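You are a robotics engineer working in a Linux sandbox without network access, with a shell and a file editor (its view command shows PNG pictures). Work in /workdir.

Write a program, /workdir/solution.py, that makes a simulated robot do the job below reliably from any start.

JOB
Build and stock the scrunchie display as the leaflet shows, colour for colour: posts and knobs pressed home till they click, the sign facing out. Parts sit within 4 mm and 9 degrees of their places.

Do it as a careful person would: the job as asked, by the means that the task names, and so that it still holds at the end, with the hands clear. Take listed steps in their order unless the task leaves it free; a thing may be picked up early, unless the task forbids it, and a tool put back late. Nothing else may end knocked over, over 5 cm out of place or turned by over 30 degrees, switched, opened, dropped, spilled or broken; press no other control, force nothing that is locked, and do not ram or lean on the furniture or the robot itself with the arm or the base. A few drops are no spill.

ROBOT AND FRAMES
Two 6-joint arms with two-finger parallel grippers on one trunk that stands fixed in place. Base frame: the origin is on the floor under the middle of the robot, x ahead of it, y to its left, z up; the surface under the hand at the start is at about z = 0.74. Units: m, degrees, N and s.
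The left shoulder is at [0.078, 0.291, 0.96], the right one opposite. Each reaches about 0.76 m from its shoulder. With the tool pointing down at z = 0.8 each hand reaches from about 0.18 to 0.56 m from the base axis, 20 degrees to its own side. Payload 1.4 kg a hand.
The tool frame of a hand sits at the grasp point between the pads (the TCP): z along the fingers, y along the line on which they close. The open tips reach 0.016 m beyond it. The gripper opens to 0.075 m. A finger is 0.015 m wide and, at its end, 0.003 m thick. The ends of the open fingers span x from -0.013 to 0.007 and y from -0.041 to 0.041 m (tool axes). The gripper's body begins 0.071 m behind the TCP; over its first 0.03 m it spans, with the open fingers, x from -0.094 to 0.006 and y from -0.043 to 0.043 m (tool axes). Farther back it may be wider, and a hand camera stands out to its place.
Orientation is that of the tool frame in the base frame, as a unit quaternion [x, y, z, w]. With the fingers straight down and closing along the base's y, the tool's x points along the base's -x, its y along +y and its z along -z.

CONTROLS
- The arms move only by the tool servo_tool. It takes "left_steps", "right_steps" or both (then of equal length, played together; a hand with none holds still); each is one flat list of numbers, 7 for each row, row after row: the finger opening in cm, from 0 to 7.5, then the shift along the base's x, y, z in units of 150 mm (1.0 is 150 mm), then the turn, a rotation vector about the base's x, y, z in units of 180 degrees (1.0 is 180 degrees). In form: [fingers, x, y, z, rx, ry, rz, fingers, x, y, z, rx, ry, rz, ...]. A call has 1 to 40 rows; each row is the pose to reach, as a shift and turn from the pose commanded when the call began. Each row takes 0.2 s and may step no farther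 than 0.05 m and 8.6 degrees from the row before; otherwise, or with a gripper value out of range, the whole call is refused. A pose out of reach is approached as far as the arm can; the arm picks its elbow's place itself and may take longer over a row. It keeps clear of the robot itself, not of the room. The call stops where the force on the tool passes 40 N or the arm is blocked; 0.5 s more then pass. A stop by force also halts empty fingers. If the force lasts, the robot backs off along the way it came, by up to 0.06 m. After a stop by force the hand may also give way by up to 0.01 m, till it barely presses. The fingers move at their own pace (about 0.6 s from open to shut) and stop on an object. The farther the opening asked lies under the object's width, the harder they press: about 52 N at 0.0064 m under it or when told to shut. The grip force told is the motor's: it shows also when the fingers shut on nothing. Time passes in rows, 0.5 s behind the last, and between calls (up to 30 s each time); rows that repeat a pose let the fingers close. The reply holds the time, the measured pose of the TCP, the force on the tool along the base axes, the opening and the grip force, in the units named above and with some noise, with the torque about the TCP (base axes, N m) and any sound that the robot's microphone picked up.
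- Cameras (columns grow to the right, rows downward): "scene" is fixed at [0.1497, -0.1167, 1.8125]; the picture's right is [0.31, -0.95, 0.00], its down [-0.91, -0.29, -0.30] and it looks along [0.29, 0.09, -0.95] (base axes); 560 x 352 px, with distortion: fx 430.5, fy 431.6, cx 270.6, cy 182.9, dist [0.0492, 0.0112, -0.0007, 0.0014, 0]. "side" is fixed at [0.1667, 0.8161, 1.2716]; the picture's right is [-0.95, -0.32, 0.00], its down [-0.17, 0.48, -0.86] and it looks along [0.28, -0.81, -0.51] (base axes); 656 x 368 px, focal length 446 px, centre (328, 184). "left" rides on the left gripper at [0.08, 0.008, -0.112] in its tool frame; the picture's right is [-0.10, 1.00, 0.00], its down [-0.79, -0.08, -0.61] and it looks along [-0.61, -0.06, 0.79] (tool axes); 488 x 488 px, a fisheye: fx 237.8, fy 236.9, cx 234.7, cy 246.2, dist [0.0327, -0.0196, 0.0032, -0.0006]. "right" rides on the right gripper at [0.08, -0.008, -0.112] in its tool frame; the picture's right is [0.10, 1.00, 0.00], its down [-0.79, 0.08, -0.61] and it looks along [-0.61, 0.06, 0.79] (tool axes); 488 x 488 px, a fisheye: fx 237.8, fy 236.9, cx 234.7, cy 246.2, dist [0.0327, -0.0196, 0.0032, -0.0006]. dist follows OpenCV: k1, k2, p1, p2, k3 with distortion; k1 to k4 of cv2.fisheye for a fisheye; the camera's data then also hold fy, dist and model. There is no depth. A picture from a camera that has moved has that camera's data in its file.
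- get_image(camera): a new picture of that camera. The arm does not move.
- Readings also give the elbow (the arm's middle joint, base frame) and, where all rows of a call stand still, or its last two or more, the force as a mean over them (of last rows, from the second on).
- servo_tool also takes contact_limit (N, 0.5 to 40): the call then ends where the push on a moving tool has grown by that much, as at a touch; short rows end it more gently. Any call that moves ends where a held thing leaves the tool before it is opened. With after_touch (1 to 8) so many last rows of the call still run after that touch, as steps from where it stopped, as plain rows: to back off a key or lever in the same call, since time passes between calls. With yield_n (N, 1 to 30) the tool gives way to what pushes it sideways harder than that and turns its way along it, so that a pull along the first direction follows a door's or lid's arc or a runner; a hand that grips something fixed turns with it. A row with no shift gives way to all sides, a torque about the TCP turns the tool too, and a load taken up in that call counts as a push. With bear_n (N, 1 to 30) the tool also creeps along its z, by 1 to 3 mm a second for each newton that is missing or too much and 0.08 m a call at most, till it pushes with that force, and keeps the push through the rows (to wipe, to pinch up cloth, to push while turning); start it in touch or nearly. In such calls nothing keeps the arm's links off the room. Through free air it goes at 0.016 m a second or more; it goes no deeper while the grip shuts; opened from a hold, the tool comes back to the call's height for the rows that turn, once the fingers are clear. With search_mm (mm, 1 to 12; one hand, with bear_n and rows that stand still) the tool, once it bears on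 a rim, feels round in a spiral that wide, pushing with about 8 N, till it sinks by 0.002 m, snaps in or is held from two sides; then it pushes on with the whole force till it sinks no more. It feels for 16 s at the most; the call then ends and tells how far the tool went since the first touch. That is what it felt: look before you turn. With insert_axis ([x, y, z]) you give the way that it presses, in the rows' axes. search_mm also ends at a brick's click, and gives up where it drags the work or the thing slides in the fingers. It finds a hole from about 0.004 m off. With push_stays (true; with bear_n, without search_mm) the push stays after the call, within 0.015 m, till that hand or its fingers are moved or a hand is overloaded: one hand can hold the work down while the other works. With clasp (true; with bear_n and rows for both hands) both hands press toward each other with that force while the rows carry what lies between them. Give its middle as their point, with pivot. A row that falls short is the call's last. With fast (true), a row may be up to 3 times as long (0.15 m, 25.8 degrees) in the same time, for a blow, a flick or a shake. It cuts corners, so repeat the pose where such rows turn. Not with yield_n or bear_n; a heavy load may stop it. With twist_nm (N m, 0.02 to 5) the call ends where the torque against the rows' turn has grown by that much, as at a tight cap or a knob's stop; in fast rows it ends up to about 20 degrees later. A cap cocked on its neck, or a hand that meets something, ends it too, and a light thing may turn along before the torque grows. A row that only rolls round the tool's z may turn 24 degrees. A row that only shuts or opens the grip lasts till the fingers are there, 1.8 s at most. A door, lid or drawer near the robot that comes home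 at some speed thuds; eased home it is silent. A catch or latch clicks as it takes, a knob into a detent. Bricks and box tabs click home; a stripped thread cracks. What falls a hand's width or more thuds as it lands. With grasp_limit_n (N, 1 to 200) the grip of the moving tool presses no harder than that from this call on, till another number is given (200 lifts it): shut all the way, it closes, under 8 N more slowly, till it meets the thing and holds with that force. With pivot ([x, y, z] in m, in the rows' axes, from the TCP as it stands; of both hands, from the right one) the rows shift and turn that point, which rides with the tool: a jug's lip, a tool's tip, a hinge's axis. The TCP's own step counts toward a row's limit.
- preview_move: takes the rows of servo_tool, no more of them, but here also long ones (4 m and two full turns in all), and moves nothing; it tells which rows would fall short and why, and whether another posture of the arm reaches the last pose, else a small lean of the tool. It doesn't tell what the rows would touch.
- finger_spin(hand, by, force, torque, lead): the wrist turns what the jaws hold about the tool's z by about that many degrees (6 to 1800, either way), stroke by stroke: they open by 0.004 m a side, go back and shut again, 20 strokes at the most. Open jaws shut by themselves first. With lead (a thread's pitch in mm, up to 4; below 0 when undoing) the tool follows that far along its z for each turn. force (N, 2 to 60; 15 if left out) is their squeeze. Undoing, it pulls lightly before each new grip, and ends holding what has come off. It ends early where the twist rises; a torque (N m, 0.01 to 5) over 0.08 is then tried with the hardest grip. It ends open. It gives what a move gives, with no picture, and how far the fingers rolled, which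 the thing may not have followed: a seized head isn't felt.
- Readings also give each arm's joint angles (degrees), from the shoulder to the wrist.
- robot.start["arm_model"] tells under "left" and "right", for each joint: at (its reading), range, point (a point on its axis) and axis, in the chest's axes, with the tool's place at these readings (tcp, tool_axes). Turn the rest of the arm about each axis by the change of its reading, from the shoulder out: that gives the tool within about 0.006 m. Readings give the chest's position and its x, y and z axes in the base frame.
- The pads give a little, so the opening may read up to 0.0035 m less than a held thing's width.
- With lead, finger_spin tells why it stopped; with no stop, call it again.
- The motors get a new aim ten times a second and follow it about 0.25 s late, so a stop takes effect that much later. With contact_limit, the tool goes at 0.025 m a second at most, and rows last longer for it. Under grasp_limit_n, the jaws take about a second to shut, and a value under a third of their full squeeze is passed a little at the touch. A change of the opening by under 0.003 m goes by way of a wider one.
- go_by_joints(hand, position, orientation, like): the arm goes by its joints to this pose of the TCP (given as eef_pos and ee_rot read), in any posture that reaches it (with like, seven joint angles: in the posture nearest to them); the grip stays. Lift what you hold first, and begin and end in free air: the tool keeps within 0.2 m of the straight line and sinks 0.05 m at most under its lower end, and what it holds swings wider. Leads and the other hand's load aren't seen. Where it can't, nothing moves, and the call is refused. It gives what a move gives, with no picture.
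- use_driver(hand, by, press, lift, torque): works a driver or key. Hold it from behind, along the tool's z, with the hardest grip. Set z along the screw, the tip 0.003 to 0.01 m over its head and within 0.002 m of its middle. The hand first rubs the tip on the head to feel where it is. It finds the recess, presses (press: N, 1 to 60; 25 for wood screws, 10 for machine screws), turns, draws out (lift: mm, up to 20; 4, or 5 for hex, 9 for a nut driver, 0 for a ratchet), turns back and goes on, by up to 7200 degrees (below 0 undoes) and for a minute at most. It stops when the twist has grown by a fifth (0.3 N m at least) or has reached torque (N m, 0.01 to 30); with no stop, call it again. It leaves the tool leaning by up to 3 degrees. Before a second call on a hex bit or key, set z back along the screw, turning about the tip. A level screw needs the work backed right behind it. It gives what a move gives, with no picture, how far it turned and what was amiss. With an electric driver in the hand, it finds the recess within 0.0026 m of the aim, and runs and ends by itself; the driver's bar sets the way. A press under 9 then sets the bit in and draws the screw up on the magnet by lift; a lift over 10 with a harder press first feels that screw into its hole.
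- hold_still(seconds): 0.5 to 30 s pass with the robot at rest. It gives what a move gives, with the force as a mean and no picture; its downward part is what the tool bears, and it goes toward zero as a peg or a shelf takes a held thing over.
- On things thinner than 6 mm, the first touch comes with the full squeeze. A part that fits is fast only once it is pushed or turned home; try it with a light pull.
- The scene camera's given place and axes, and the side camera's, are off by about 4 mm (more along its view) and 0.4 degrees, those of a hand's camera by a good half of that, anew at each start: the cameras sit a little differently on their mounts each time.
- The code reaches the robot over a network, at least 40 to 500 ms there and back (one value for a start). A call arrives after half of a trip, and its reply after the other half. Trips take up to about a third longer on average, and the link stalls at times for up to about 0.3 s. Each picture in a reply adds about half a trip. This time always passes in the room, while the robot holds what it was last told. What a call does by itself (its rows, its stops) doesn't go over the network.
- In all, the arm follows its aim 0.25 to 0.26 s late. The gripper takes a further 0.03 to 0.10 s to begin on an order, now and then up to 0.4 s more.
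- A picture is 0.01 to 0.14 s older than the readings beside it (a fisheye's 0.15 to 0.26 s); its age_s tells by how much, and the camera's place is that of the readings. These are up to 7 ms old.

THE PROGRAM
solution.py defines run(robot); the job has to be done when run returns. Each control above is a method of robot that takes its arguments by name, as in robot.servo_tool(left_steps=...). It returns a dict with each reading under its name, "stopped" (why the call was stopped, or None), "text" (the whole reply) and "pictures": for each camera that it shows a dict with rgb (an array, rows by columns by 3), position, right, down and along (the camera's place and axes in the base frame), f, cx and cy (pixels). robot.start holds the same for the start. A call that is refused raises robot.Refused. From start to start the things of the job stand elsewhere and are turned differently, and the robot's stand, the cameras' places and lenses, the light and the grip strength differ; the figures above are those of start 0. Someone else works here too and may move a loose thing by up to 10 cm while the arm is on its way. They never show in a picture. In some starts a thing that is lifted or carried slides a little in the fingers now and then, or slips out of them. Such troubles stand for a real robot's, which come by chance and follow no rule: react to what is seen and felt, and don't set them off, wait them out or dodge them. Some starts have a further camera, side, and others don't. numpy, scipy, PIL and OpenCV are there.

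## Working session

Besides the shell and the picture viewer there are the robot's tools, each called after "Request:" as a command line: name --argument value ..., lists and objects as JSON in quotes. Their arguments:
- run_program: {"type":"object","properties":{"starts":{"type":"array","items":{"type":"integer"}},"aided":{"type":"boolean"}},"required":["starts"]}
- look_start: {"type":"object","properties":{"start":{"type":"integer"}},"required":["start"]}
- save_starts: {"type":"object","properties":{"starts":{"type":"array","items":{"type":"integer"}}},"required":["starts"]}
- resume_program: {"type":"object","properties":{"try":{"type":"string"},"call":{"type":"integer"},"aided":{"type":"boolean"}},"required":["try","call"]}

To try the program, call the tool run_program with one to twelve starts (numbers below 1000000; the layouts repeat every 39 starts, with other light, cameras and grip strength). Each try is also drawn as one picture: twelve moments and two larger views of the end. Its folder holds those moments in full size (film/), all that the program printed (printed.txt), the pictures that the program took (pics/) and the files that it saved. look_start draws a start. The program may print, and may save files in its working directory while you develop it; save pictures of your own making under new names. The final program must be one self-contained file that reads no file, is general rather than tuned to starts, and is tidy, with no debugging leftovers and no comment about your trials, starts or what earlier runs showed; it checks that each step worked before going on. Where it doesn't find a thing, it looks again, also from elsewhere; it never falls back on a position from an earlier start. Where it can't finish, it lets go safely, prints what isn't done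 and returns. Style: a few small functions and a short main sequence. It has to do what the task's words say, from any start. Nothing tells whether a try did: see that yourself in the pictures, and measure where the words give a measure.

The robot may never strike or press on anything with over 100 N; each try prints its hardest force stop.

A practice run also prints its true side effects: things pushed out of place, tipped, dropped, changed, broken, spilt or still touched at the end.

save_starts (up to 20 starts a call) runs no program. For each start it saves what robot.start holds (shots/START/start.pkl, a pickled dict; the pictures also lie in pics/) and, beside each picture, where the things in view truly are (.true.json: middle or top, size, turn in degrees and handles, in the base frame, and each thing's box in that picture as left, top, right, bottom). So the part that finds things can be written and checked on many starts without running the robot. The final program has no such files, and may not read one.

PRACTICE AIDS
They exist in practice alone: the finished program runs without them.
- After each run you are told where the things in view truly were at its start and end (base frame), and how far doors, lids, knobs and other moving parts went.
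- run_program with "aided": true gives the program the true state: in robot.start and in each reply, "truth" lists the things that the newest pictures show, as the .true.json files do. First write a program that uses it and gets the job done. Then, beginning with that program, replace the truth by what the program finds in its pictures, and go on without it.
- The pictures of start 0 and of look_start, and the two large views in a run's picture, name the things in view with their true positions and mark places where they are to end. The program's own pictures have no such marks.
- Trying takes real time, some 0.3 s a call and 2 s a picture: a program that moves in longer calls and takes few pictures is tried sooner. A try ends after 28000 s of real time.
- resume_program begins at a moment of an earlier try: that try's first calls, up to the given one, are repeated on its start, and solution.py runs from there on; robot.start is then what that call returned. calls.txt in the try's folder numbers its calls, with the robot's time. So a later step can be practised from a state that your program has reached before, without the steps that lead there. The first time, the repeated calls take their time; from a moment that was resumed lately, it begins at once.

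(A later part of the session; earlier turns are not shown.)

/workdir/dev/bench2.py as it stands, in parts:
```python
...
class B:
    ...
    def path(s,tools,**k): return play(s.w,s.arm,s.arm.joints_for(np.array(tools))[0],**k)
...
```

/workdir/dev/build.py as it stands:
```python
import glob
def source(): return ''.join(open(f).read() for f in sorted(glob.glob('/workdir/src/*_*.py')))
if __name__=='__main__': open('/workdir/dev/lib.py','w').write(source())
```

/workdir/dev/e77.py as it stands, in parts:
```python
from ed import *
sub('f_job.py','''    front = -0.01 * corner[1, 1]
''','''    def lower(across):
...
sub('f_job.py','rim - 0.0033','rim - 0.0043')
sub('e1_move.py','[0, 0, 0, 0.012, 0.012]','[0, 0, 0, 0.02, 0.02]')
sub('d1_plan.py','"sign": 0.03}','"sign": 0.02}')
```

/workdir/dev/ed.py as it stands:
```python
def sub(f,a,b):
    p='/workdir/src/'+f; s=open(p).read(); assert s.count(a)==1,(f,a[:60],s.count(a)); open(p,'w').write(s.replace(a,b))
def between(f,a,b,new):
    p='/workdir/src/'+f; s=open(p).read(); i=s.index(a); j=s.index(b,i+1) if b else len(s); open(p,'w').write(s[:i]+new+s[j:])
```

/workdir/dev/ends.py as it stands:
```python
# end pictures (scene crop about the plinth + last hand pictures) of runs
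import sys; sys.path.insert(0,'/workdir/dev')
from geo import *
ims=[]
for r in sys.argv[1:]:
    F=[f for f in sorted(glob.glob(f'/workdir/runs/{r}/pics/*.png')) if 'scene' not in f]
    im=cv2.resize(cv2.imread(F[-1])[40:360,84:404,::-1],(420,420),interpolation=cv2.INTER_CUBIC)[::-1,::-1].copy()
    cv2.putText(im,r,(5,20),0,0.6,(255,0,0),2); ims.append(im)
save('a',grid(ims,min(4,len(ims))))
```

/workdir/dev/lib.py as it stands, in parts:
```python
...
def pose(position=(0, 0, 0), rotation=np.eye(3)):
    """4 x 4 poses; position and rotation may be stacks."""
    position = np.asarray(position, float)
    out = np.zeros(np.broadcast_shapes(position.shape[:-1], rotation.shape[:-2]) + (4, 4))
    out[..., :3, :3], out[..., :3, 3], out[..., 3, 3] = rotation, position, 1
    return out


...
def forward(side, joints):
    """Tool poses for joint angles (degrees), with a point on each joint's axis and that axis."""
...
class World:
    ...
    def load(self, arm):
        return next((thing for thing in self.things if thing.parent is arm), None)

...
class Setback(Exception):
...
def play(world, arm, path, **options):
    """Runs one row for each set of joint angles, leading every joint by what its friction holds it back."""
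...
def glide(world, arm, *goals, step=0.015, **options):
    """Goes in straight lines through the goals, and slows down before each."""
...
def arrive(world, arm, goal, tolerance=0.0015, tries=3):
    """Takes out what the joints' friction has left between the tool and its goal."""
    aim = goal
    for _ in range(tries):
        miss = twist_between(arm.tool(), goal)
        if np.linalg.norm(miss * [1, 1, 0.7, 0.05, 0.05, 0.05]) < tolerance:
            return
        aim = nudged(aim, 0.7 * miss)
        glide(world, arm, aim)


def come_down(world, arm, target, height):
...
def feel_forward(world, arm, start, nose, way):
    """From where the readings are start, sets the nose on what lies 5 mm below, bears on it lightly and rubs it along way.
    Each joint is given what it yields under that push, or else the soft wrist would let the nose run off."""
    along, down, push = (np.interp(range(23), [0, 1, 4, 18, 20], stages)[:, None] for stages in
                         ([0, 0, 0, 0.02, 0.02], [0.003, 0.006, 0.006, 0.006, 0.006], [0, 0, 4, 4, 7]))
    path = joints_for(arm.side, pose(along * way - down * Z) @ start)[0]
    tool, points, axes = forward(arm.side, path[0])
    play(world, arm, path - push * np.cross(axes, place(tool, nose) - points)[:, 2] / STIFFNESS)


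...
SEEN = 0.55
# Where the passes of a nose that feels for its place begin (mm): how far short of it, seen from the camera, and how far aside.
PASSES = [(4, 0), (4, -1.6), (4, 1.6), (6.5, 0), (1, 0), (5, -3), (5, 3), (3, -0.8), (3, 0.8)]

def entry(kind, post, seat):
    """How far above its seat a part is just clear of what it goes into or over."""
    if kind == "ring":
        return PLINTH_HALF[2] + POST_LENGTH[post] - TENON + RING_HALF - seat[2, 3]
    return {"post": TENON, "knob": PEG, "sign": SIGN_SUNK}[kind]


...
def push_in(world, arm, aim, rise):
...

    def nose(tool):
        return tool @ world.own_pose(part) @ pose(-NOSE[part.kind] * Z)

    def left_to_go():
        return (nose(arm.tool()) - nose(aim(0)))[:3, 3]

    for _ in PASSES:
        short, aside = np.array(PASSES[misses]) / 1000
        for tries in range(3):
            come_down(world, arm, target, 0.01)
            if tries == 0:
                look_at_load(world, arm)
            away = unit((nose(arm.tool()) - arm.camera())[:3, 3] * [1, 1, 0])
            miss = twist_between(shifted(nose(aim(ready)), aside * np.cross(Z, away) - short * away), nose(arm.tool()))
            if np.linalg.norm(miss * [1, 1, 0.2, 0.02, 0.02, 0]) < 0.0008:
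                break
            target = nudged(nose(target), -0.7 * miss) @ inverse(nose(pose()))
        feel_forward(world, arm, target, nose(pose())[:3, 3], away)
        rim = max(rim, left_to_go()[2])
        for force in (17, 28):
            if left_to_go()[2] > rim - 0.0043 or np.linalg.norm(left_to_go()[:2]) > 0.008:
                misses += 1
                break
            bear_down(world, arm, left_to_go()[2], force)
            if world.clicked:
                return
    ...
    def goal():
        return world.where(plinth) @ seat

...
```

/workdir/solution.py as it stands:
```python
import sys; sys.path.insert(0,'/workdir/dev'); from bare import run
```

```bash
cd /workdir; cat > dev/tv.sh <<'E'
for r in "$@"; do echo == $r; grep -E "come_down|feel_forward|bear_down|plan_move (post|knob|sign)|PRINT|  slot |stopped [^ ]" /workdir/runs/$r/trace.txt | grep -v "contact_limit" | cut -c1-130 | awk '/come_down/{last=$0;next} {if(last){print last; last=""} print}'; done
E
bash dev/tv.sh 047_start127 047_start146; awk '$1>=205 && $1<=222' runs/047_start146/trace.txt | grep -v " text " | cut -c1-200
```

```text
== 047_start127
 34 plan_move post short at [ 0.611 -0.032  0.772] cost 2.9 right tilt 45 direct
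 57 come_down [-2.9 -2.2  4.7] rot [ 0.  -0.1  0.2] pass 0
 58 feel_forward [ -5.    0.7 -18.4] rot [-2.1  3.8  0. ] pass 0
 59 bear_down [ -4.3   0.2 -17.3] rot [-2.1  3.5  0.4] pass 0
 63 plan_move post tall at [ 0.611 -0.092  0.772] cost 1.7 right tilt 35 direct
 85 come_down [-2.9 -1.3  5.1] rot [-0.   0.2  0.3] pass 0
 86 feel_forward [ -2.9   1.7 -17.7] rot [-1.3  3.6 -0.2] pass 0
 87 bear_down [ -2.4   1.3 -17.7] rot [-1.5  3.2 -0.3] pass 0
 91 plan_move post medium at [0.61  0.028 0.772] cost 2.6 right tilt 45 direct
112 come_down [-3.2 -1.4  4.5] rot [-0.3 -0.2  0.1] pass 0
113 feel_forward [ -2.2   1.8 -19.1] rot [-1.2  3.9 -0.1] pass 0
114 bear_down [ -0.7   0.5 -18.6] rot [-1.1  3.3 -0.2] pass 0
157 plan_move knob None at [ 0.35  -0.114  0.763] cost 3.6 right tilt 15 direct
177 come_down [-3.4 -2.3  3. ] rot [0.1 0.1 0.3] pass 0
178 feel_forward [-4.6 -0.5 -1.5] rot [-2.4  3.5 -0.3] pass 0
183 come_down [-1.1 -3.3  6.4] rot [-0.  -0.1 -0.1] pass 1
184 feel_forward [-2.2 -1.8 -1. ] rot [-2.2  3.5 -0.4] pass 1
189 come_down [-4.1 -3.   3. ] rot [-0.1  0.3 -0.1] pass 2
190 feel_forward [-4.2  0.4 -1. ] rot [-2.5  3.3 -0.2] pass 2
195 come_down [-6.4 -4.   4.3] rot [-0.2  0.3 -0.3] pass 3
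196 feel_forward [-5.1 -1.2 -0.6] rot [-2.2  3.2  0. ] pass 3
201 come_down [-0.8 -0.4  5.4] rot [-0.1  0.3  0.1] pass 4
202 feel_forward [-1.1  2.3 -8.8] rot [-2.6  3.7  0. ] pass 4
204 bear_down [-2.3  0.4 -8.9] rot [-2.1  3.   0.2] pass 4
208 plan_move knob None at [ 0.479 -0.319  0.763] cost 3.3 right tilt 15 direct
230 come_down [-2.9 -2.1  4.9] rot [ 0.2 -0.   0.3] pass 0
231 feel_forward [-4.1 -0.1 -2. ] rot [-2.3  3.  -0.6] pass 0
235 come_down [-1.4 -4.3  2.9] rot [ 0.2  0.1 -0.1] pass 1
236 feel_forward [-2.9 -1.6 -1.8] rot [-2.3  3.2 -0.9] pass 1
241 come_down [-3.7 -2.2  5.2] rot [ 0.1  0.2 -0. ] pass 2
242 feel_forward [-4.4  0.6 -1.3] rot [-2.3  3.  -0.7] pass 2
247 come_down [-3.9 -5.2  4.2] rot [ 0.1  0.1 -0.5] pass 3
248 feel_forward [-5.  -2.6 -1.6] rot [-2.7  3.4 -0.9] pass 3
253 come_down [-1.4 -0.8  5.3] rot [-0.2  0.1 -0. ] pass 4
254 feel_forward [-1.4  1.9 -9.9] rot [-2.5  3.3 -0.1] pass 4
256 bear_down [-0.7  1.  -9.5] rot [-2.3  1.8 -0.2] pass 4
260 plan_move knob None at [ 0.367 -0.231  0.763] cost 3.3 right tilt 15 direct
282 come_down [-3.6 -1.1  0.6] rot [ 0.2  0.1 -0.1] pass 0
283 feel_forward [-3.   1.9 -8.9] rot [-1.1  4.3  0.3] pass 0
285 bear_down [-2.5  1.7 -8.6] rot [-0.6  3.3  0.3] pass 0
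289 plan_move sign None at [ 0.613 -0.198  0.778] cost 6.6 right tilt 30 direct
314   slot [-2.5 -4.2 14.8][-0.9  6.2 -0.6] F [0.5, -0.2, 2.8] lag [2.7 0.1 2.8]
318 come_down [-8.4 -0.5  0.7]
319   slot [-1.7 -0.3 -0. ][-0.1  0.3  0.2] F [-2.5, -2.5, 5.5] lag [ 2.1 -2.2 -5.1]
== 047_start146
 34 plan_move post short at [0.67  0.119 0.772] cost 2.6 left tilt 45 direct
 55 come_down [-3.6  1.   3.7] rot [ 0.2  0.2 -0.2] pass 0
 56 feel_forward [ -2.1  -0.3 -19. ] rot [ 0.7  3.9 -0.4] pass 0
 57 bear_down [ -1.8  -1.8 -17.7] rot [ 0.6  3.6 -0.9] pass 0
 61 plan_move post tall at [0.67  0.06  0.772] cost 2.1 left tilt 45 direct
 81 come_down [-4.3  0.8  3.9] rot [-0.   0.2  0.1] pass 0
 82 feel_forward [ -2.2  -0.9 -17.2] rot [1.2 3.6 0.2] pass 0
 83 bear_down [ -1.7  -1.4 -17.2] rot [1.  3.2 0.3] pass 0
 87 plan_move post medium at [0.67  0.18  0.772] cost 1.8 left tilt 45 direct
106 come_down [-3.6  2.   4.8] rot [0.2 0.2 0.1] pass 0
107 feel_forward [ -4.    0.1 -16.1] rot [1.4 4.1 0.2] pass 0
108 bear_down [ -3.5   0.4 -16.9] rot [1.3 3.6 0.3] pass 0
151 plan_move knob None at [ 0.505 -0.175  0.762] cost 6.8 left tilt 42 direct
172 come_down [-3.2  1.2  4.5] rot [0.1 0.1 0. ] pass 0
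173 feel_forward [ -2.9  -1.3 -11.2] rot [1.1 4.5 0.1] pass 0
174 bear_down [-2.8 -0.2 -9.3] rot [1.4 4.4 0.3] pass 0
176 bear_down [ -2.1  -1.5 -10.4] rot [0.8 3.5 0.8] pass 0
180 plan_move knob None at [ 0.575 -0.23   0.762] cost 12.4 right tilt 55 direct
203 come_down [-1.7 -3.2  6.1] rot [ 0.  -0.   0.1] pass 0
204 feel_forward [  0.3   0.6 -14.3] rot [-3.1  3.1 -0.2] pass 0
206 bear_down [  2.2   1.7 -10.3] rot [-1.6  1.5  0. ] pass 0
210 plan_move knob None at [ 0.511 -0.322  0.75 ] cost 5.5 right tilt 42 direct
221   servo right {'grasp_limit_n': 200} stopped adings are from after the stop); th heard None w 0.0398 F [3.6, 0.1, -1.4] []
221 PRINT Setback: the fingers have missed the knob
227 plan_move knob None at [ 0.51  -0.325  0.749] cost 7.1 right tilt 42 direct
247 come_down [-2.3 -3.5  3.5] rot [-0.1 -0.1 -0. ] pass 0
248 feel_forward [ -4.8  -2.3 -11.9] rot [-4.   3.1 -0.2] pass 0
250 bear_down [-4.3 -1.8 -9.4] rot [-3.9  2.2 -0.4] pass 0
254 plan_move sign None at [ 0.67  -0.045  0.778] cost 26.9 right tilt 50 relay
282 plan_move sign None at [0.506 0.058 0.773] cost 4.0 left tilt 30 direct
308   slot [-1.  -7.1 14. ][-1.2  5.7  0.1] F [1.1, 0.8, 2.4] lag [ 2.2 -7.2  9.5]
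311 come_down [-10.7  -0.8   5.4]
312   slot [-21.5   1.6  10.1][ 0.4  4.4 -0.6] F [-4.0, 0.0, 7.1] lag [-19.1   2.3 -14.4]
313   slot [-0.4 -1.5  2.8][-0.3  0.5 -0.3] F [-7.9, 0.8, 10.9] lag [-2.4 -0.2 -8.8]
314   slot [-0.4 -1.4  2.9][-0.4  0.4 -0.3] F [-8.2, 0.7, 9.7] lag [-2.5 -0.  -9. ]
205   servo right {'contact_limit': 17} stopped  heard None w 0.0252 F [-7.9, -7.9, 8.7] []
206 bear_down [  2.2   1.7 -10.3] rot [-1.6  1.5  0. ] pass 0
210     right [0.8 1.  0.1][-0.   0.1 -0. ] mat 0.77/0.3  pli 0.77/0.7  rac 0.86/0.9 
210     right  kno 0.82/1.0 [ 0.2 -0.2 -0.4][-0.  0. -0.] err [ 3.4  0.3 -1.4] tilt 0/0
210 plan_move knob None at [ 0.511 -0.322  0.75 ] cost 5.5 right tilt 42 direct
211   MISS travel [ -2.  -2. -10.] j [ -3.  29. 123. -12.  89.  -3.] dj [-0.2  1.7 -0.2 -0.3  0.1 -0.4] F [0.5, 0.6, 0.5]
213     right [ 0.6 -3.8 -1.8][ 0.1 -0.   0.1] mat 0.56/0.4  pli 0.79/0.1  rac 0.70/1.0 
213     right  kno 0.82/1.0 [-1.5 -4.3 -0.8][0. 0. 0.] 
213 sightings []
214   MISS take [ -3.  -2. -11.] j [ -3.  33. 124. -18.  89.  -3.] dj [-0.2  1.7 -0.1 -0.6  0.2 -0.2] F [0.3, 0.3, 1.2]
216     right [-0.  -1.1 -0.1][ 0.2  0.5 -0.4] mat 0.45/0.3  pli 0.79/0.1  rac 0.55/0.8 
216     right  kno 0.80/1.0 [ 0.1  1.  -0. ][0. 0. 0.] 
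218   MISS arrive [-7. -3. -1.] j [ -3.  36. 125. -22.  88.  -3.] dj [-0.5 -0.7  0.1  2.4 -0.4 -0.5] F [-10.8, -1.8, 15.8]
219   MISS arrive [-10.  -3.  -2.] j [ -3.  36. 124. -21.  88.  -3.] dj [-0.6 -0.9 -0.1  4.1 -0.4 -0.4] F [-14.4, -1.4, 17.1]
220   MISS arrive [-14.  -4.  -3.] j [ -3.  36. 125. -22.  88.  -3.] dj [-0.7 -1.2  0.1  4.8 -0.5 -0.5] F [-14.8, -2.9, 19.4]
221   servo right {'grasp_limit_n': 200} stopped adings are from after the stop); th heard None w 0.0398 F [3.6, 0.1, -1.4] []
221 PRINT Setback: the fingers have missed the knob
```

```bash
cd /workdir/dev; export OMP_NUM_THREADS=1 OPENBLAS_NUM_THREADS=1; cat > e79.py <<'E'
from ed import *
f='f_job.py'
between(f,'# Where the passes of a nose','\n\n\ndef entry','''# The passes of a nose that feels for its place (mm): how far short of it each begins, seen from the camera, how far aside,
# and how far the arm goes forward. Much of that way is taken up by the soft wrist.
PASSES = [(4, 0, 20), (2, 0, 28), (3, -1.6, 26), (3, 1.6, 26), (6.5, 0, 24), (0, 0, 24), (4, -3, 28), (4, 3, 28), (2, -0.8, 24),
          (2, 0.8, 24)]''')
sub(f,'short, aside = np.array','short, aside, stroke = np.array')
sub(f,'nose(pose())[:3, 3], away)','nose(pose())[:3, 3], stroke * away)')
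f='e1_move.py'
sub(f,'[0, 0, 0, 0.02, 0.02]','[0, 0, 0, 1, 1]')
sub(f,'''    """Takes out what the joints' friction has left between the tool and its goal."""''','''    """Takes out what the joints' friction has left between the tool and its goal, and gives in where something is in the way."""''')
sub(f,'''        glide(world, arm, aim)

''','''        if np.linalg.norm(glide(world, arm, aim)[arm.name + "_ft_force"]) > 18:
            play(world, arm, [arm.joints])
            return

''')
E
python e79.py; python build.py; grep -n "def arrive" -A16 lib.py; grep -n "def slot_in" -A42 lib.py; awk '{ if (length($0)>130) print FILENAME": "FNR": "length($0) }' lib.py | wc -l
grep -hE "MISS (take|arrive)" ../runs/0{39,40,41,46}*/trace.txt | python -c "
import sys,re,numpy as np
v=[np.linalg.norm(eval(l.split('F ')[1])) for l in sys.stdin]; print(len(v),np.sort(v)[-15:].round())"
```

```text
1031:def arrive(world, arm, goal, tolerance=0.0015, tries=3):
1032-    """Takes out what the joints' friction has left between the tool and its goal, and gives in where something is in the way."""
1033-    aim = goal
1034-    for _ in range(tries):
1035-        miss = twist_between(arm.tool(), goal)
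1036-        if np.linalg.norm(miss * [1, 1, 0.7, 0.05, 0.05, 0.05]) < tolerance:
1037-            return
1038-        aim = nudged(aim, 0.7 * miss)
1039-        if np.linalg.norm(glide(world, arm, aim)[arm.name + "_ft_force"]) > 18:
1040-            play(world, arm, [arm.joints])
1041-            return
1042-
1043-
1044-def come_down(world, arm, target, height):
1045-    """Comes down by height to where the readings should be target, with every joint arriving from the same side
1046-    each time, so that what friction leaves of a miss is the same each time too."""
1047-    path = joints_for(arm.side, pose(np.arange(height, -0.001, -0.0025)[:, None] * Z) @ target)[0]
1538:def slot_in(world, arm, aim, rise):
1539-    """Feels for the slot with a corner of the tipped sign, draws that corner to the slot's end and lowers the rest.
1540-    Where the slot is not found, the sign is stood in front of it, to be gripped anew."""
1541-    sign = world.load(arm)
1542-    corner = low_corner(inverse(world.own_pose(sign))[None])[0]
1543-
1544-    def tool(along, across, height, tip):
1545-        own = world.own_pose(sign) @ corner
1546-        return aim(0) @ own @ pose([along, across, height], turn(Y, tip)) @ inverse(own)
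1547-
1548-    def corner_place():
1549-        return (inverse(aim(0) @ world.own_pose(sign) @ corner) @ world.where(sign) @ corner)[:3, 3]
1550-
1551-    def lower(across):
1552-        for pull in (0.011, 0.018, 0.024):
1553-            glide(world, arm, tool(-0.006, across, 0.003, SIGN_TIP), tool(pull, across, 0.003, SIGN_TIP),
1554-                  tool(pull - 0.002, across, 0, 0), tool(0.002, across, -0.004, 0), step=pull / 5)
1555-            if (world.where(sign) - aim(0) @ world.own_pose(sign))[2, 3] < 0.0023:
1556-                return
1557-
1558-    front = -0.01 * corner[1, 1]
1559-    touch_down(world, arm, tool(0, front, rise, 0))
1560-    glide(world, arm, tool(0, front, rise + 0.008, 0), tool(-0.007, 0, rise + 0.006, SIGN_TIP), step=0.008)
1561-    look_at_load(world, arm)
1562-    target = forward(arm.side, arm.joints_for(tool(-0.007, 0, rise - 0.006, SIGN_TIP))[0])[0]
1563-    for next_across in np.array([0, 0, 1, -1, 0, 1, -1, 2, -2, 2, -2, 3, -3, 3, -3, 4, -4, 5, -5, 0]) * 0.0005:
1564-        come_down(world, arm, target, 0.015)
1565-        _, across, height = corner_place()
1566-        if height < rise - 0.0042:
1567-            return lower(across)
1568-        target = shifted(target, 0.8 * (next_across - across) * (world.where(sign) @ corner)[:3, 1] * [1, 1, 0])
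1569-    glide(world, arm, tool(0, 0, rise + 0.008, SIGN_TIP))
1570-    touch_down(world, arm, tool(0, front, rise, 0))
1571-
1572-
1573-def let_go(world, arm, frame, parent, rise):
1574-    """Opens the fingers, draws the hand back and sees that the part has stayed in its place."""
1575-    part, own, leeway = world.load(arm), inverse(world.where(parent)) @ frame, 0.005 if parent else 0.01
1576-    world.put(part, inverse(world.where(parent)) @ world.where(part), spread(0), parent)
1577-    set_grip(world, arm, min(WIDEST, arm.opening + 0.012))
1578-    if parent and part.kind in ("post", "knob"):
1579-        arm.command = arm.read_tool  # the push ended by a stop, and only the freed hand shows where that left it
1580-    glide(world, arm, shifted(arm.tool(), rise * Z))
5
76 [ 7.  8.  9.  9. 10. 11. 11. 11. 11. 12. 12. 12. 13. 15. 19.]
```

```bash
cd /workdir; echo "import sys; sys.path.insert(0,'/workdir/dev'); from full import run" > solution.py
```

```text
(no output)
```

Request:
run_program --starts '[245,249]'

```text
start 245: the program ran to its end; ended at 1388 s after 730 calls; force stops 0; side effects: none; picture: runs/048_start245/film.png
truly, at the start (base frame, m): display plinth middle [0.369, -0.04, 0.766], turned -86.0 degrees; pink sample scrunchie middle [0.447, 0.279, 0.762], turned 92.0 degrees; green sample scrunchie middle [0.39, -0.422, 0.75], turned -180.0 degrees; green sample scrunchie middle [0.423, 0.148, 0.762], turned -94.0 degrees; cream sample scrunchie middle [0.574, -0.286, 0.762], turned 121.0 degrees; pink sample scrunchie middle [0.499, 0.033, 0.762], turned 105.0 degrees; gold sample scrunchie middle [0.54, -0.196, 0.762], turned -174.0 degrees; gold sample scrunchie middle [0.342, 0.196, 0.762], turned -141.0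 degrees; green sample scrunchie middle [0.507, -0.417, 0.75], turned -28.0 degrees; cream sample scrunchie middle [0.609, 0.182, 0.762], turned 44.0 degrees; name sign middle [0.617, -0.145, 0.778], turned -90.0 degrees; short post middle [0.617, 0.02, 0.79], turned -90.0 degrees; post knob middle [0.499, 0.109, 0.764], turned 108.0 degrees; tall post middle [0.617, -0.04, 0.81], turned -90.0 degrees; post knob middle [0.526, -0.108, 0.764], turned 142.0 degrees; medium post middle [0.617, 0.08, 0.8], turned -90.0 degrees
truly, at the end (base frame, m): display plinth middle [0.369, -0.038, 0.766], turned -87.0 degrees; pink sample scrunchie middle [0.379, 0.042, 0.79], turned 15.0 degrees; green sample scrunchie middle [0.38, 0.042, 0.809], turned -76.0 degrees; green sample scrunchie middle [0.385, -0.037, 0.79], turned -121.0 degrees; cream sample scrunchie middle [0.385, -0.038, 0.809], turned 175.0 degrees; pink sample scrunchie middle [0.384, -0.038, 0.829], turned 69.0 degrees; gold sample scrunchie middle [0.39, -0.117, 0.79], turned -180.0 degrees; gold sample scrunchie middle [0.385, -0.037, 0.848], turned -178.0 degrees; green sample scrunchie middle [0.39, -0.117, 0.809], turned 26.0 degrees; cream sample scrunchie middle [0.388, -0.117, 0.829], turned -3.0 degrees; name sign middle [0.332, -0.041, 0.792], turned -87.0 degrees; short post middle [0.38, 0.043, 0.798], turned -115.0 degrees; post knob middle [0.389, -0.117, 0.857], turned 71.0 degrees; tall post middle [0.385, -0.037, 0.818], turned -107.0 degrees; post knob middle [0.38, 0.043, 0.837], turned 154.0 degrees; medium post middle [0.389, -0.117, 0.808], turned -98.0 degrees
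530 Setback: the sign is not down in its place
591 Setback: the sign is not down in its place
634 Setback: the sign is not down in its place
686 Setback: the sign is not down in its place
calls 730 real 2497

start 249: the program ran to its end; ended at 1100 s after 560 calls; force stops 0; side effects: none; picture: runs/048_start249/film.png
truly, at the start (base frame, m): display plinth middle [0.347, -0.022, 0.766], turned -167.0 degrees; pink sample scrunchie middle [0.229, 0.331, 0.762], turned 38.0 degrees; green sample scrunchie middle [0.551, -0.266, 0.762], turned 172.0 degrees; green sample scrunchie middle [0.423, 0.436, 0.75], turned 27.0 degrees; cream sample scrunchie middle [0.314, -0.308, 0.762], turned 174.0 degrees; pink sample scrunchie middle [0.354, 0.233, 0.762], turned -98.0 degrees; gold sample scrunchie middle [0.254, -0.159, 0.762], turned 58.0 degrees; gold sample scrunchie middle [0.466, 0.183, 0.762], turned -18.0 degrees; green sample scrunchie middle [0.457, -0.245, 0.762], turned 3.0 degrees; cream sample scrunchie middle [0.325, 0.329, 0.762], turned 143.0 degrees; name sign middle [0.512, -0.111, 0.778], turned -89.0 degrees; short post middle [0.51, 0.054, 0.79], turned -89.0 degrees; post knob middle [0.376, -0.228, 0.764], turned 83.0 degrees; tall post middle [0.511, -0.006, 0.81], turned -89.0 degrees; post knob middle [0.256, -0.247, 0.764], turned 111.0 degrees; medium post middle [0.51, 0.114, 0.8], turned -89.0 degrees
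truly, at the end (base frame, m): display plinth middle [0.347, -0.022, 0.766], turned -167.0 degrees; pink sample scrunchie middle [0.35, -0.038, 0.829], turned -39.0 degrees; green sample scrunchie middle [0.271, -0.056, 0.809], turned 166.0 degrees; green sample scrunchie middle [0.35, -0.037, 0.79], turned -66.0 degrees; cream sample scrunchie middle [0.351, -0.037, 0.809], turned -112.0 degrees; pink sample scrunchie middle [0.428, -0.02, 0.79], turned -126.0 degrees; gold sample scrunchie middle [0.35, -0.038, 0.848], turned 80.0 degrees; gold sample scrunchie middle [0.272, -0.056, 0.79], turned -77.0 degrees; green sample scrunchie middle [0.429, -0.02, 0.809], turned 35.0 degrees; cream sample scrunchie middle [0.274, -0.055, 0.829], turned 55.0 degrees; name sign middle [0.339, 0.014, 0.792], turned -167.0 degrees; short post middle [0.428, -0.019, 0.798], turned -126.0 degrees; post knob middle [0.428, -0.019, 0.837], turned 106.0 degrees; tall post middle [0.35, -0.037, 0.818], turned -96.0 degrees; post knob middle [0.35, -0.037, 0.877], turned 73.0 degrees; medium post middle [0.272, -0.055, 0.808], turned -137.0 degrees
calls 560 real 1963
```

```bash
cd /workdir; bash dev/tv.sh 048_start245 048_start249; awk '$1>=500 && $1<=592' runs/048_start245/trace.txt | grep -v " text " | cut -c1-170; python dev/ends.py 048_start245 048_start249
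```

```text
== 048_start245
 34 plan_move post short at [0.617 0.02  0.772] cost 2.7 left tilt 45 direct
 54 come_down [-2.6  2.1  3.8] rot [ 0.2 -0.  -0.1] pass 0
 55 feel_forward [ -2.9   1.1 -17. ] rot [ 2.5  3.4 -0.3] pass 0
 56 bear_down [ -2.6   0.8 -17.2] rot [ 2.4  2.9 -0.5] pass 0
 60 plan_move post tall at [ 0.617 -0.04   0.772] cost 1.9 left tilt 45 direct
 79 come_down [-2.3  2.8  5. ] rot [ 0.   0.1 -0.1] pass 0
 80 feel_forward [ -3.1   1.1 -18.1] rot [3. 3. 0.] pass 0
 81 bear_down [ -2.    1.2 -17.6] rot [2.6 2.5 0.1] pass 0
 85 plan_move post medium at [0.617 0.08  0.772] cost 1.8 left tilt 35 direct
104 come_down [-3.2  2.7  4.9] rot [ 0.2  0.1 -0. ] pass 0
105 feel_forward [ -2.3   2.4 -18.5] rot [ 2.4  3.4 -0.8] pass 0
106 bear_down [ -2.3   0.9 -17.3] rot [ 2.1  2.9 -0.2] pass 0
387 plan_move knob None at [ 0.527 -0.108  0.763] cost 3.6 right tilt 15 direct
405 come_down [-2.2 -2.6  3.2] rot [ 0.  -0.1  0. ] pass 0
406 feel_forward [ -0.4  -0.4 -10.7] rot [-2.9  2.7 -0.2] pass 0
408 bear_down [-0.5 -0.2 -9.6] rot [-2.6  2.  -0. ] pass 0
412 plan_move knob None at [ 0.308 -0.285  0.763] cost 3.7 right tilt 15 direct
432 come_down [-3.5 -2.5  4.1] rot [-0.1 -0.  -0.3] pass 0
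433 feel_forward [-3.4 -2.7 -2.6] rot [-2.8  3.3 -0.3] pass 0
437 come_down [-1.9 -1.3  5.3] rot [-0.1  0.  -0.1] pass 1
438 feel_forward [-1.5 -1.2 -2.3] rot [-3.5  4.6 -0.3] pass 1
443 come_down [-2.2 -2.8  4.4] rot [-0.2  0.2  0.3] pass 2
444 feel_forward [-1.2 -2.6 -2.3] rot [-3.   4.3 -0.1] pass 2
449 come_down [-3.5 -1.   5.6] rot [0.2 0.2 0.2] pass 3
450 feel_forward [-2.6 -2.  -1.8] rot [-3.6  4.6  0.1] pass 3
455 come_down [-5.  -3.4  5.9] rot [0.1 0.  0.1] pass 4
456 feel_forward [-4.4 -4.7 -1.7] rot [-3.1  3.8  0.1] pass 4
461 come_down [-0.6 -0.   5.2] rot [ 0.  -0.1  0.2] pass 5
462 feel_forward [ -0.5  -0.6 -10.5] rot [-3.3  4.3 -0.4] pass 5
463 bear_down [ -0.8   0.  -10.1] rot [-3.1  4.  -0.6] pass 5
467 plan_move knob None at [0.501 0.108 0.763] cost 4.7 left tilt 30 direct
487 come_down [-2.4  3.   3.3] rot [ 0.4  0.  -0.2] pass 0
488 feel_forward [ -2.2  -0.1 -11.3] rot [ 3.4  2.4 -0.1] pass 0
490 bear_down [ -2.1  -1.1 -10. ] rot [2.5 1.8 0.1] pass 0
494 plan_move sign None at [ 0.618 -0.145  0.778] cost 9.2 right tilt 30 direct
519   slot [-1.9 -2.6 17.8][-0.2  6.2  0.3] F [2.4, 1.7, 0.9] lag [0.7 0.8 0.2]
523 come_down [-4.4  0.1  2.1]
524   slot [1.3 0.1 1.8][-0.2  0.4  0.2] F [-2.6, -3.0, 5.1] lag [ 2.2  1.2 -6.2]
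530 PRINT Setback: the sign is not down in its place
536 plan_move sign None at [ 0.334 -0.04   0.799] cost 4.5 right tilt 0 direct
560   slot [ 5.7 -0.3 20.8][-0.2 -7.9  0.2] F [-0.9, -1.5, 0.6] lag [-0.3  1.4  0.7]
582 come_down [-8.1 -0.8  8.9]
583   slot [-0.7  1.  23.9][-0.2 -7.6  0. ] F [-1.6, -1.9, 0.1] lag [-2.8  2.8 -0.9]
591 PRINT Setback: the sign is not down in its place
597 plan_move sign None at [ 0.322 -0.041  0.801] cost 3.5 left tilt 40 direct
621   slot [ 3.8 -0.5 15.2][ 0.1 -6.6  0. ] F [0.6, 0.7, 1.8] lag [-1.   1.7  2.6]
625 come_down [-11.9  -0.3   5.4]
626   slot [ 3.4 -0.   6.8][-0.9 -1.7  0.1] F [-2.2, 5.2, 7.0] lag [  1.6   2.4 -10.6]
627   slot [3.7 0.2 5.6][-0.9 -1.8  0.1] F [-2.8, 3.8, 8.2] lag [ 1.3  2.7 -9.4]
628   slot [ 2.1 -0.2  4. ][-0.7 -1.4 -0. ] F [-2.7, 4.9, 6.8] lag [ 1.8  1.3 -8. ]
634 PRINT Setback: the sign is not down in its place
641 plan_move sign None at [ 0.333 -0.034  0.8  ] cost 6.4 right tilt 0 direct
663   slot [ 5.6  0.  21.3][-0.4 -7.7  0.3] F [-1.0, -1.3, 0.0] lag [-0.5  1.4  0.1]
679 come_down [-9.4 -0.5  2. ]
680   slot [-0.7  0.6 -0.8][ 0.5 -0.8  0.1] F [1.4, 2.5, 1.8] lag [ 0.9  1.  -1.5]
686 PRINT Setback: the sign is not down in its place
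692 plan_move sign None at [ 0.334 -0.037  0.799] cost 8.7 left tilt 40 direct
715   slot [ 3.6 -0.8 13.9][ 0.  -6.7  0. ] F [0.1, -0.1, 1.7] lag [-0.7  1.5  3.9]
719 come_down [-10.8  -0.8   5. ]
720   slot [2.8 0.1 4. ][-0.9 -1.8 -0.3] F [-3.2, 7.8, 6.8] lag [ 1.8  1.6 -7.7]
721   slot [1.1 0.2 3.6][-0.7 -1.6 -0.2] F [-2.3, 7.4, 8.1] lag [ 1.8  0.  -7.5]
722   slot [-0.6 -0.3  2.5][-0.8 -1.4 -0.1] F [-2.1, 7.1, 6.8] lag [ 2.4 -1.5 -6.5]
== 048_start249
 33 plan_move post short at [0.504 0.045 0.772] cost 2.8 left tilt 45 direct
 53 come_down [-2.6  2.5  4.7] rot [-0.1 -0.2  0. ] pass 0
 54 feel_forward [ -3.4  -0.4 -18.6] rot [2.8 2.8 0.3] pass 0
 55 bear_down [ -2.1  -0.4 -17.4] rot [2.5 2.5 0.4] pass 0
 59 plan_move post tall at [ 0.504 -0.015  0.772] cost 1.7 left tilt 35 direct
 78 come_down [-2.3  2.9  3.8] rot [0.2 0.  0.2] pass 0
 79 feel_forward [-2.   1.8 -2.9] rot [ 2.8  2.5 -0.2] pass 0
 83 come_down [-1.8  1.3  6.2] rot [-0.1 -0.2 -0. ] pass 1
 84 feel_forward [ -1.2   0.  -17.1] rot [3.6 3.4 0.2] pass 1
 85 bear_down [ -0.8   0.  -17.4] rot [3.2 2.9 0.1] pass 1
 89 plan_move post medium at [0.504 0.105 0.772] cost 1.7 left tilt 35 direct
111 come_down [-1.2  3.1  4.7] rot [-0.2 -0.1 -0.1] pass 0
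112 feel_forward [-2.2  1.8 -2.4] rot [3.3 1.5 0.8] pass 0
116 come_down [-0.3  2.1  3.5] rot [-0.1  0.2  0.1] pass 1
117 feel_forward [ -2.4  -0.8 -17.9] rot [4.5 2.4 0.6] pass 1
118 bear_down [ -1.3  -0.6 -18.1] rot [4.4 2.3 0.7] pass 1
400 plan_move knob None at [ 0.37  -0.237  0.763] cost 3.5 right tilt 15 direct
419 come_down [-2.6 -1.6  5.3] rot [ 0.2  0.4 -0. ] pass 0
420 feel_forward [-2.8 -0.4 -3.3] rot [-2.6  2.7 -0.2] pass 0
425 come_down [-1.5 -1.3  5.2] rot [-0.1 -0.  -0.1] pass 1
426 feel_forward [ -0.8   2.2 -11.1] rot [-3.6  4.1 -0.2] pass 1
428 bear_down [ -0.9   2.1 -10. ] rot [-3.2  3.4 -0.5] pass 1
432 plan_move knob None at [ 0.25  -0.256  0.763] cost 3.8 right tilt 15 direct
454 come_down [-2.7 -1.9  4.4] rot [-0.1 -0.1  0.1] pass 0
455 feel_forward [-2.2 -2.5 -2.6] rot [-3.   3.3  0.1] pass 0
459 come_down [-1.4 -0.9  5.5] rot [-0.  -0.2  0. ] pass 1
460 feel_forward [  0.8   0.4 -10.9] rot [-3.5  4.   0.1] pass 1
461 bear_down [ -0.6   0.8 -10.2] rot [-2.9  3.6  0.3] pass 1
463 bear_down [  0.1   0.8 -10.8] rot [-1.6  2.2  0.6] pass 1
467 plan_move knob None at [ 0.403 -0.375  0.751] cost 5.3 right tilt 15 direct
491 come_down [-2.3 -3.8  1.4] rot [-0.4  0.2  0.1] pass 0
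492 feel_forward [-2.6 -2.4 -1.6] rot [-3.7  1.4 -0.6] pass 0
497 come_down [-0.1 -1.6  4.4] rot [ 0.  -0.1 -0.2] pass 1
498 feel_forward [ -1.4   2.3 -10.1] rot [-5.   1.6 -0.9] pass 1
499 bear_down [-0.8  1.3 -9.7] rot [-5.1  1.4 -1.3] pass 1
500 bear_down [-1.1  0.9 -9.1] rot [-4.6  0.9 -1.7] pass 1
505 come_down [-0.2 -0.7  5.3] rot [0.2 0.3 0.2] pass 1
506 feel_forward [-1.5  2.1 -9.7] rot [-5.   1.8 -0.6] pass 1
507 bear_down [-0.7  0.8 -9.4] rot [-5.3  1.9 -0.9] pass 1
508 bear_down [-0.7  0.4 -9.4] rot [-4.7  1.5 -1.2] pass 1
509 come_down [-0.8 -2.2  5.7] rot [-0.2  0.1 -0.2] pass 1
512 feel_forward [ -2.    2.1 -10. ] rot [-5.   1.9 -1. ] pass 1
513 bear_down [-1.2  1.  -9.8] rot [-5.4  1.9 -1.1] pass 1
517 plan_move sign None at [ 0.506 -0.121  0.778] cost 2.6 right tilt 0 direct
542   slot [ 4.6 -0.5 20.3][-0.2 -7.1 -0.2] F [-2.6, -2.0, 0.5] lag [ 0.5 -1.1  0.2]
551 come_down [-7.7 -0.2  0.9]
552   slot [-1.5 -0.5 -0.8][-0.4 -0.1 -0.1] F [4.7, 4.0, 2.3] lag [ 0.6  0.5 -1.7]
500     right [-0.1  0.5  0.2][ 0.1 -0.1  0.1] mat 0.75/0.4  pli 0.00/0.0  rac 0.85/0.9 
500     right  sig 0.80/1.0 [1.5 0.  0.6][ 0.1  0.1 -0. ] 
503     right [-0.8  1.4  0. ][ 0.  -0.   0.1] mat 0.41/0.2  pli 0.52/0.4  rac 0.84/0.9 
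503     right  sig 0.82/1.0 [-1.3  0.1  0.2][ 0.1 -0.   0.1] 
503 sightings []
506     right [-0.2  1.   0.2][-0.1 -0.1 -0. ] mat 0.38/0.2  pli 0.61/0.3  rac 0.85/1.0 
506     right  sig 0.73/1.0 [-0.1  0.1  0. ][ 0.   0.1 -0.1] 
509   servo right {'grasp_limit_n': 10} stopped  heard None w 0.0047 F [2.2, -0.2, 0.3] []
511   servo right {'grasp_limit_n': 45} stopped  heard None w 0.004 F [5.2, 0.9, -0.6] []
513     right [ 0.2  0.3 -0.2][-0.1 -0.1 -0.1] mat 0.31/0.2  pli 0.59/0.4  rac 0.00/0.0 
513     right  sig 0.76/0.3 [-0.3 -0.1 -0.2][ 0.   0.8 -0.1] 
513     right  sig 0.82/0.3 [-0.5  0.2  2.2][-0.1  0.8 -0.2] 
516     right [ 0.8 -1.  -0.4][-0.  -0.1  0.1] mat 0.61/0.3  pli 0.69/0.4  rac 0.86/0.6 
516     right  sig 0.85/0.3 [0.1 0.  0.2][-0.1  0.3 -0.1] 
516     right  sig 0.85/0.3 [ 0.1 -0.   0.4][-0.1  0.4 -0.1] 
519   slot [-1.9 -2.6 17.8][-0.2  6.2  0.3] F [2.4, 1.7, 0.9] lag [0.7 0.8 0.2]
521     right [ 0.6 -0.3 -0.3][-0.  -0.1  0.1] mat 0.46/0.2  pli 0.78/0.4  rac 0.78/0.5 
521     right  sig 0.74/0.3 [-0.1 -0.1 -0. ][-0.   0.1 -0. ] 
521     right  sig 0.85/0.3 [ 0.  -0.1  2.3][-0.1  0.  -0.1] 
522 come_down [-5.8 -1.3 11.1]
523 come_down [-4.4  0.1  2.1]
524   slot [1.3 0.1 1.8][-0.2  0.4  0.2] F [-2.6, -3.0, 5.1] lag [ 2.2  1.2 -6.2]
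530     right [-1.3 -0.5  0.1][ 0.  -0.1 -0.3] mat 0.66/0.4  pli 0.50/0.5  rac 0.00/0.0 
530     right  sig 0.76/0.7 [ 0.4  3.  -1.6][-4.5  0.  -0.4] 
530 PRINT Setback: the sign is not down in its place
536 sightings []
536 plan_move sign None at [ 0.334 -0.04   0.799] cost 4.5 right tilt 0 direct
539     right [-0.9 -0.2 -0.2][ 0.1 -0.2 -0.3] mat 0.65/0.4  pli 0.43/0.4  rac 0.00/0.0 
539     right  sig 0.59/0.7 [-0.3  0.1 -0. ][-0.  -0.  -0.3] 
542     right [ 1.1 -0.3  0.1][ 0.1  0.1 -0. ] mat 0.70/0.3  pli 0.82/0.4  rac 0.85/0.6 
542     right  sig 0.78/1.0 [ 0.9 -2.6 -0. ][-0.   0.   0.7] 
542 sightings []
545     right [ 0.5  0.4 -0.2][0.1 0.1 0.1] mat 0.73/0.3  pli 0.79/0.4  rac 0.83/0.3 
545     right  sig 0.78/1.0 [ 0.1  0.1 -0. ][0.  0.  0.1] 
550   servo right {'grasp_limit_n': 10} stopped  heard None w 0.0047 F [0.9, -1.3, -0.1] []
552   servo right {'grasp_limit_n': 45} stopped  heard None w 0.004 F [0.9, 1.9, 0.1] []
554     right [ 1.1  0.  -0.4][ 0.   0.2 -0. ] mat 0.71/0.3  pli 0.77/0.3  rac 0.85/0.5 
554     right  sig 0.78/0.7 [ 0.   0.7 -0.1][0.9 0.1 0. ] 
554     right  sig 0.82/0.7 [-0.1  0.7 -1.2][ 1.1  0.2 -0. ] 
557     right [ 0.6 -0.4 -0. ][-0.1  0.1 -0. ] mat 0.69/0.3  pli 0.83/0.3  rac 0.84/0.4 
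557     right  sig 0.84/0.7 [ 0.1  0.1 -0. ][ 0.4  0.1 -0. ] 
557     right  sig 0.84/0.7 [ 0.   0.2 -0.3][ 0.6  0.1 -0.1] 
560   slot [ 5.7 -0.3 20.8][-0.2 -7.9  0.2] F [-0.9, -1.5, 0.6] lag [-0.3  1.4  0.7]
562     right [ 1.8 -0.2 -0.4][ 0.2  0.1 -0. ] mat 0.73/0.3  pli 0.81/0.3  rac 0.83/0.3 
562     right  sig 0.76/0.7 [0.1 0.6 0. ][ 0.5 -0.9  0.2] 
562     right  sig 0.76/0.7 [0.1 0.6 0.1][ 0.7 -1.1  0.4] 
563 come_down [-9.3  0.7  9. ]
564 come_down [-9.5  0.5  9. ]
565 come_down [-9.1 -0.2  8.8]
566 come_down [-9.1 -0.3  8.8]
567 come_down [-8.6 -0.4  8.7]
568 come_down [-9.2  0.7  8.8]
569 come_down [-8.7  0.3  8.7]
570 come_down [-9.  -0.6  8.7]
571 come_down [-9.2  0.8  8.8]
572 come_down [-8.5 -0.8  8.6]
573 come_down [-9.6  0.5  8.6]
574 come_down [-8.8 -0.2  8.6]
575 come_down [-9.   0.7  8.9]
576 come_down [-9.3 -0.8  8.6]
577 come_down [-9.2  0.7  8.5]
578 come_down [-8.9 -1.   9. ]
579 come_down [-8.8  0.9  8.6]
580 come_down [-8.8 -0.6  8.6]
581 come_down [-8.7  1.6  8.6]
582 come_down [-8.1 -0.8  8.9]
583   slot [-0.7  1.  23.9][-0.2 -7.6  0. ] F [-1.6, -1.9, 0.1] lag [-2.8  2.8 -0.9]
591     right [-1.  -0.4  0. ][ 0.1 -0.1 -0.4] mat 0.61/0.4  pli 0.63/0.5  rac 0.00/0.0 
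591     right  sig 0.69/0.7 [0.  3.9 0.2][ 2.1 -0.  -0.3] 
591 PRINT Setback: the sign is not down in its place
```

View /workdir/tmp/a.png

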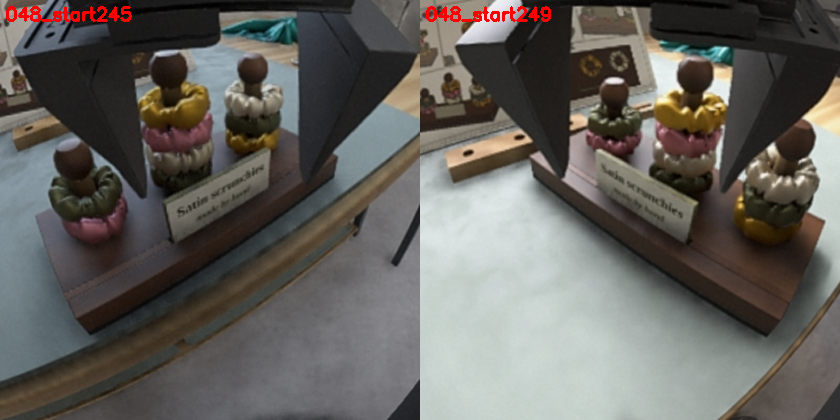

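```bash
cd /workdir; python - <<'E'
import cv2, numpy as np, glob
r='runs/048_start245'
ims=[]
for n in (530,591,634,686):
    f=glob.glob(f'{r}/ov/{n}_*.jpg')[0]; im=cv2.imread(f); ims.append(cv2.resize(im[200:700,230:730],(500,500)))
raw=[]
for n in (530,591,634,686):
    f=glob.glob(f'{r}/pics/{n}_*.png')[0]; im=cv2.imread(f); raw.append(cv2.resize(im[100:350,115:365],(500,500),interpolation=cv2.INTER_CUBIC))
cv2.imwrite('tmp/a.png',np.vstack([np.hstack(ims),np.hstack(raw)]))
E
awk '$1>=620' runs/048_start245/trace.txt | grep -v " text " | grep -E "sig |slot|PRINT|come_down" | cut -c1-120
```

```text
621   slot [ 3.8 -0.5 15.2][ 0.1 -6.6  0. ] F [0.6, 0.7, 1.8] lag [-1.   1.7  2.6]
623     left  sig 0.79/0.4 [0.  0.  0.2][0.1 0.2 0.2] 
623     left  sig 0.81/0.5 [-0.1  0.  -3.9][-0.   0.4  0.1] 
624 come_down [-12.8   0.1   7.2]
625 come_down [-11.9  -0.3   5.4]
626   slot [ 3.4 -0.   6.8][-0.9 -1.7  0.1] F [-2.2, 5.2, 7.0] lag [  1.6   2.4 -10.6]
627   slot [3.7 0.2 5.6][-0.9 -1.8  0.1] F [-2.8, 3.8, 8.2] lag [ 1.3  2.7 -9.4]
628   slot [ 2.1 -0.2  4. ][-0.7 -1.4 -0. ] F [-2.7, 4.9, 6.8] lag [ 1.8  1.3 -8. ]
634     left  sig 0.72/0.9 [ 0.1  9.4 -0.5][4.5 0.2 0. ] 
634 PRINT Setback: the sign is not down in its place
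644     right  sig 0.71/0.7 [-0.4  3.8  0.2][ 0.  -0.  -0.4] 
647     right  sig 0.85/1.0 [-0.1 -3.1  0. ][0.  0.  0.8] 
650     right  sig 0.77/1.0 [0.  0.1 0. ][0.  0.  0.2] 
657     right  sig 0.84/0.6 [-0.2  0.9  0.1][ 1.  -0.4  0.2] 
657     right  sig 0.84/0.6 [-0.   0.8  1.6][ 1.2 -0.2  0.2] 
660     right  sig 0.84/0.6 [-0.1  0.  -0. ][0.3 0.2 0.1] 
660     right  sig 0.84/0.6 [-0.1  0.   0. ][0.5 0.2 0.1] 
663   slot [ 5.6  0.  21.3][-0.4 -7.7  0.3] F [-1.0, -1.3, 0.0] lag [-0.5  1.4  0.1]
665     right  sig 0.79/0.6 [-0.2  0.1  0. ][0.3 0.1 0. ] 
665     right  sig 0.80/0.6 [-0.3  0.1  0.3][0.4 0.2 0.1] 
666 come_down [-8.9  1.4  8.1]
667 come_down [-9.3  0.1  8.1]
668 come_down [-9.6 -0.1  8.2]
669 come_down [-9.   0.3  8. ]
670 come_down [-9.4 -0.2  8.1]
671 come_down [-9.6  0.2  8. ]
672 come_down [-8.9  0.2  8.1]
673 come_down [-8.6 -0.1  8. ]
674 come_down [-9.5 -0.2  8.1]
675 come_down [-9.4 -0.4  8.2]
676 come_down [-8.9  0.7  8.2]
677 come_down [-9.1  0.5  8.1]
678 come_down [-9.3  0.8  8. ]
679 come_down [-9.4 -0.5  2. ]
680   slot [-0.7  0.6 -0.8][ 0.5 -0.8  0.1] F [1.4, 2.5, 1.8] lag [ 0.9  1.  -1.5]
686     right  sig 0.80/0.7 [0.4 3.  0.6][-3.4  0.2 -0.4] 
686 PRINT Setback: the sign is not down in its place
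696     left  sig 0.56/0.8 [ 0.6 -6.9  0.5][0.  0.  0.3] 
699     left  sig 0.62/1.0 [-1.  3. -0.][-0.   0.   0.1] 
702     left  sig 0.57/1.0 [-0.   2.2 -0. ][0. 0. 0.] 
709     left  sig 0.78/0.4 [ 0.  0. -0.][0.  0.2 0.5] 
709     left  sig 0.79/0.5 [-0.1  0.1 -3.8][-0.   0.4  0.4] 
712     left  sig 0.78/0.4 [ 0.1 -0.1  0. ][0.  0.3 0.1] 
712     left  sig 0.84/0.5 [-0.1  0.1 -4. ][-0.1  0.4  0. ] 
715   slot [ 3.6 -0.8 13.9][ 0.  -6.7  0. ] F [0.1, -0.1, 1.7] lag [-0.7  1.5  3.9]
717     left  sig 0.86/0.5 [-0.1 -0.3  0.5][0.2 0.  0. ] 
717     left  sig 0.86/0.5 [-0.1 -0.   0.9][-0.   0.1  0. ] 
718 come_down [-9.3  0.4  9.2]
719 come_down [-10.8  -0.8   5. ]
720   slot [2.8 0.1 4. ][-0.9 -1.8 -0.3] F [-3.2, 7.8, 6.8] lag [ 1.8  1.6 -7.7]
721   slot [1.1 0.2 3.6][-0.7 -1.6 -0.2] F [-2.3, 7.4, 8.1] lag [ 1.8  0.  -7.5]
722   slot [-0.6 -0.3  2.5][-0.8 -1.4 -0.1] F [-2.1, 7.1, 6.8] lag [ 2.4 -1.5 -6.5]
728     left  sig 0.85/0.8 [-0.3 -1.1 -1.9][ 1.7  0.  -0.1] Traceback (most recent call last):
  File "<stdin>", line 8, in <module>
IndexError: list index out of range
```

View /workdir/tmp/a.png

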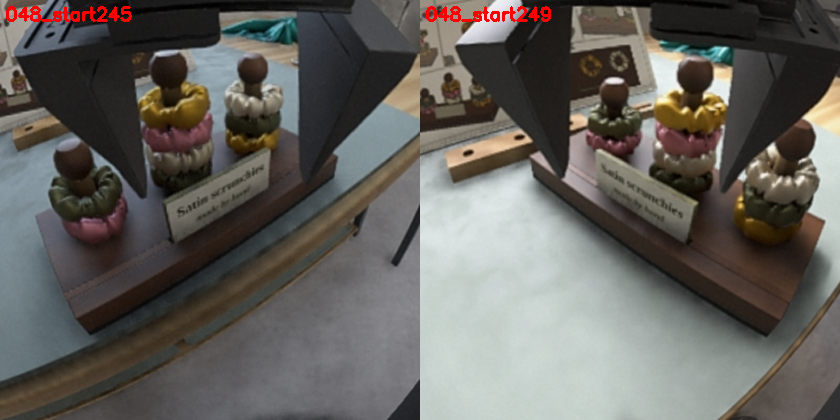

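```bash
cd /workdir; ls runs/048_start245/pics | tail -6; ls runs/048_start245/pics | wc -l; python - <<'E'
import cv2, numpy as np, glob, pickle, sys
sys.path.insert(0,'dev')
r='runs/048_start245'
ims=[];raw=[]
for n in (530,591,634,686):
    f=glob.glob(f'{r}/ov/{n}_*.jpg')[0]; im=cv2.imread(f); ims.append(cv2.resize(im[200:700,230:730],(480,480)))
    w,name,pic,_=pickle.load(open(glob.glob(f'{r}/snap/{n}_*.pkl')[0],'rb'))
    raw.append(cv2.resize(pic['rgb'][100:350,115:365,::-1],(480,480),interpolation=cv2.INTER_CUBIC))
cv2.imwrite('tmp/a.png',np.vstack([np.hstack(ims),np.hstack(raw)]))
E
```

```text
771_left.json
771_left.png
776_left.json
776_left.png
788_left.json
788_left.png
338
```

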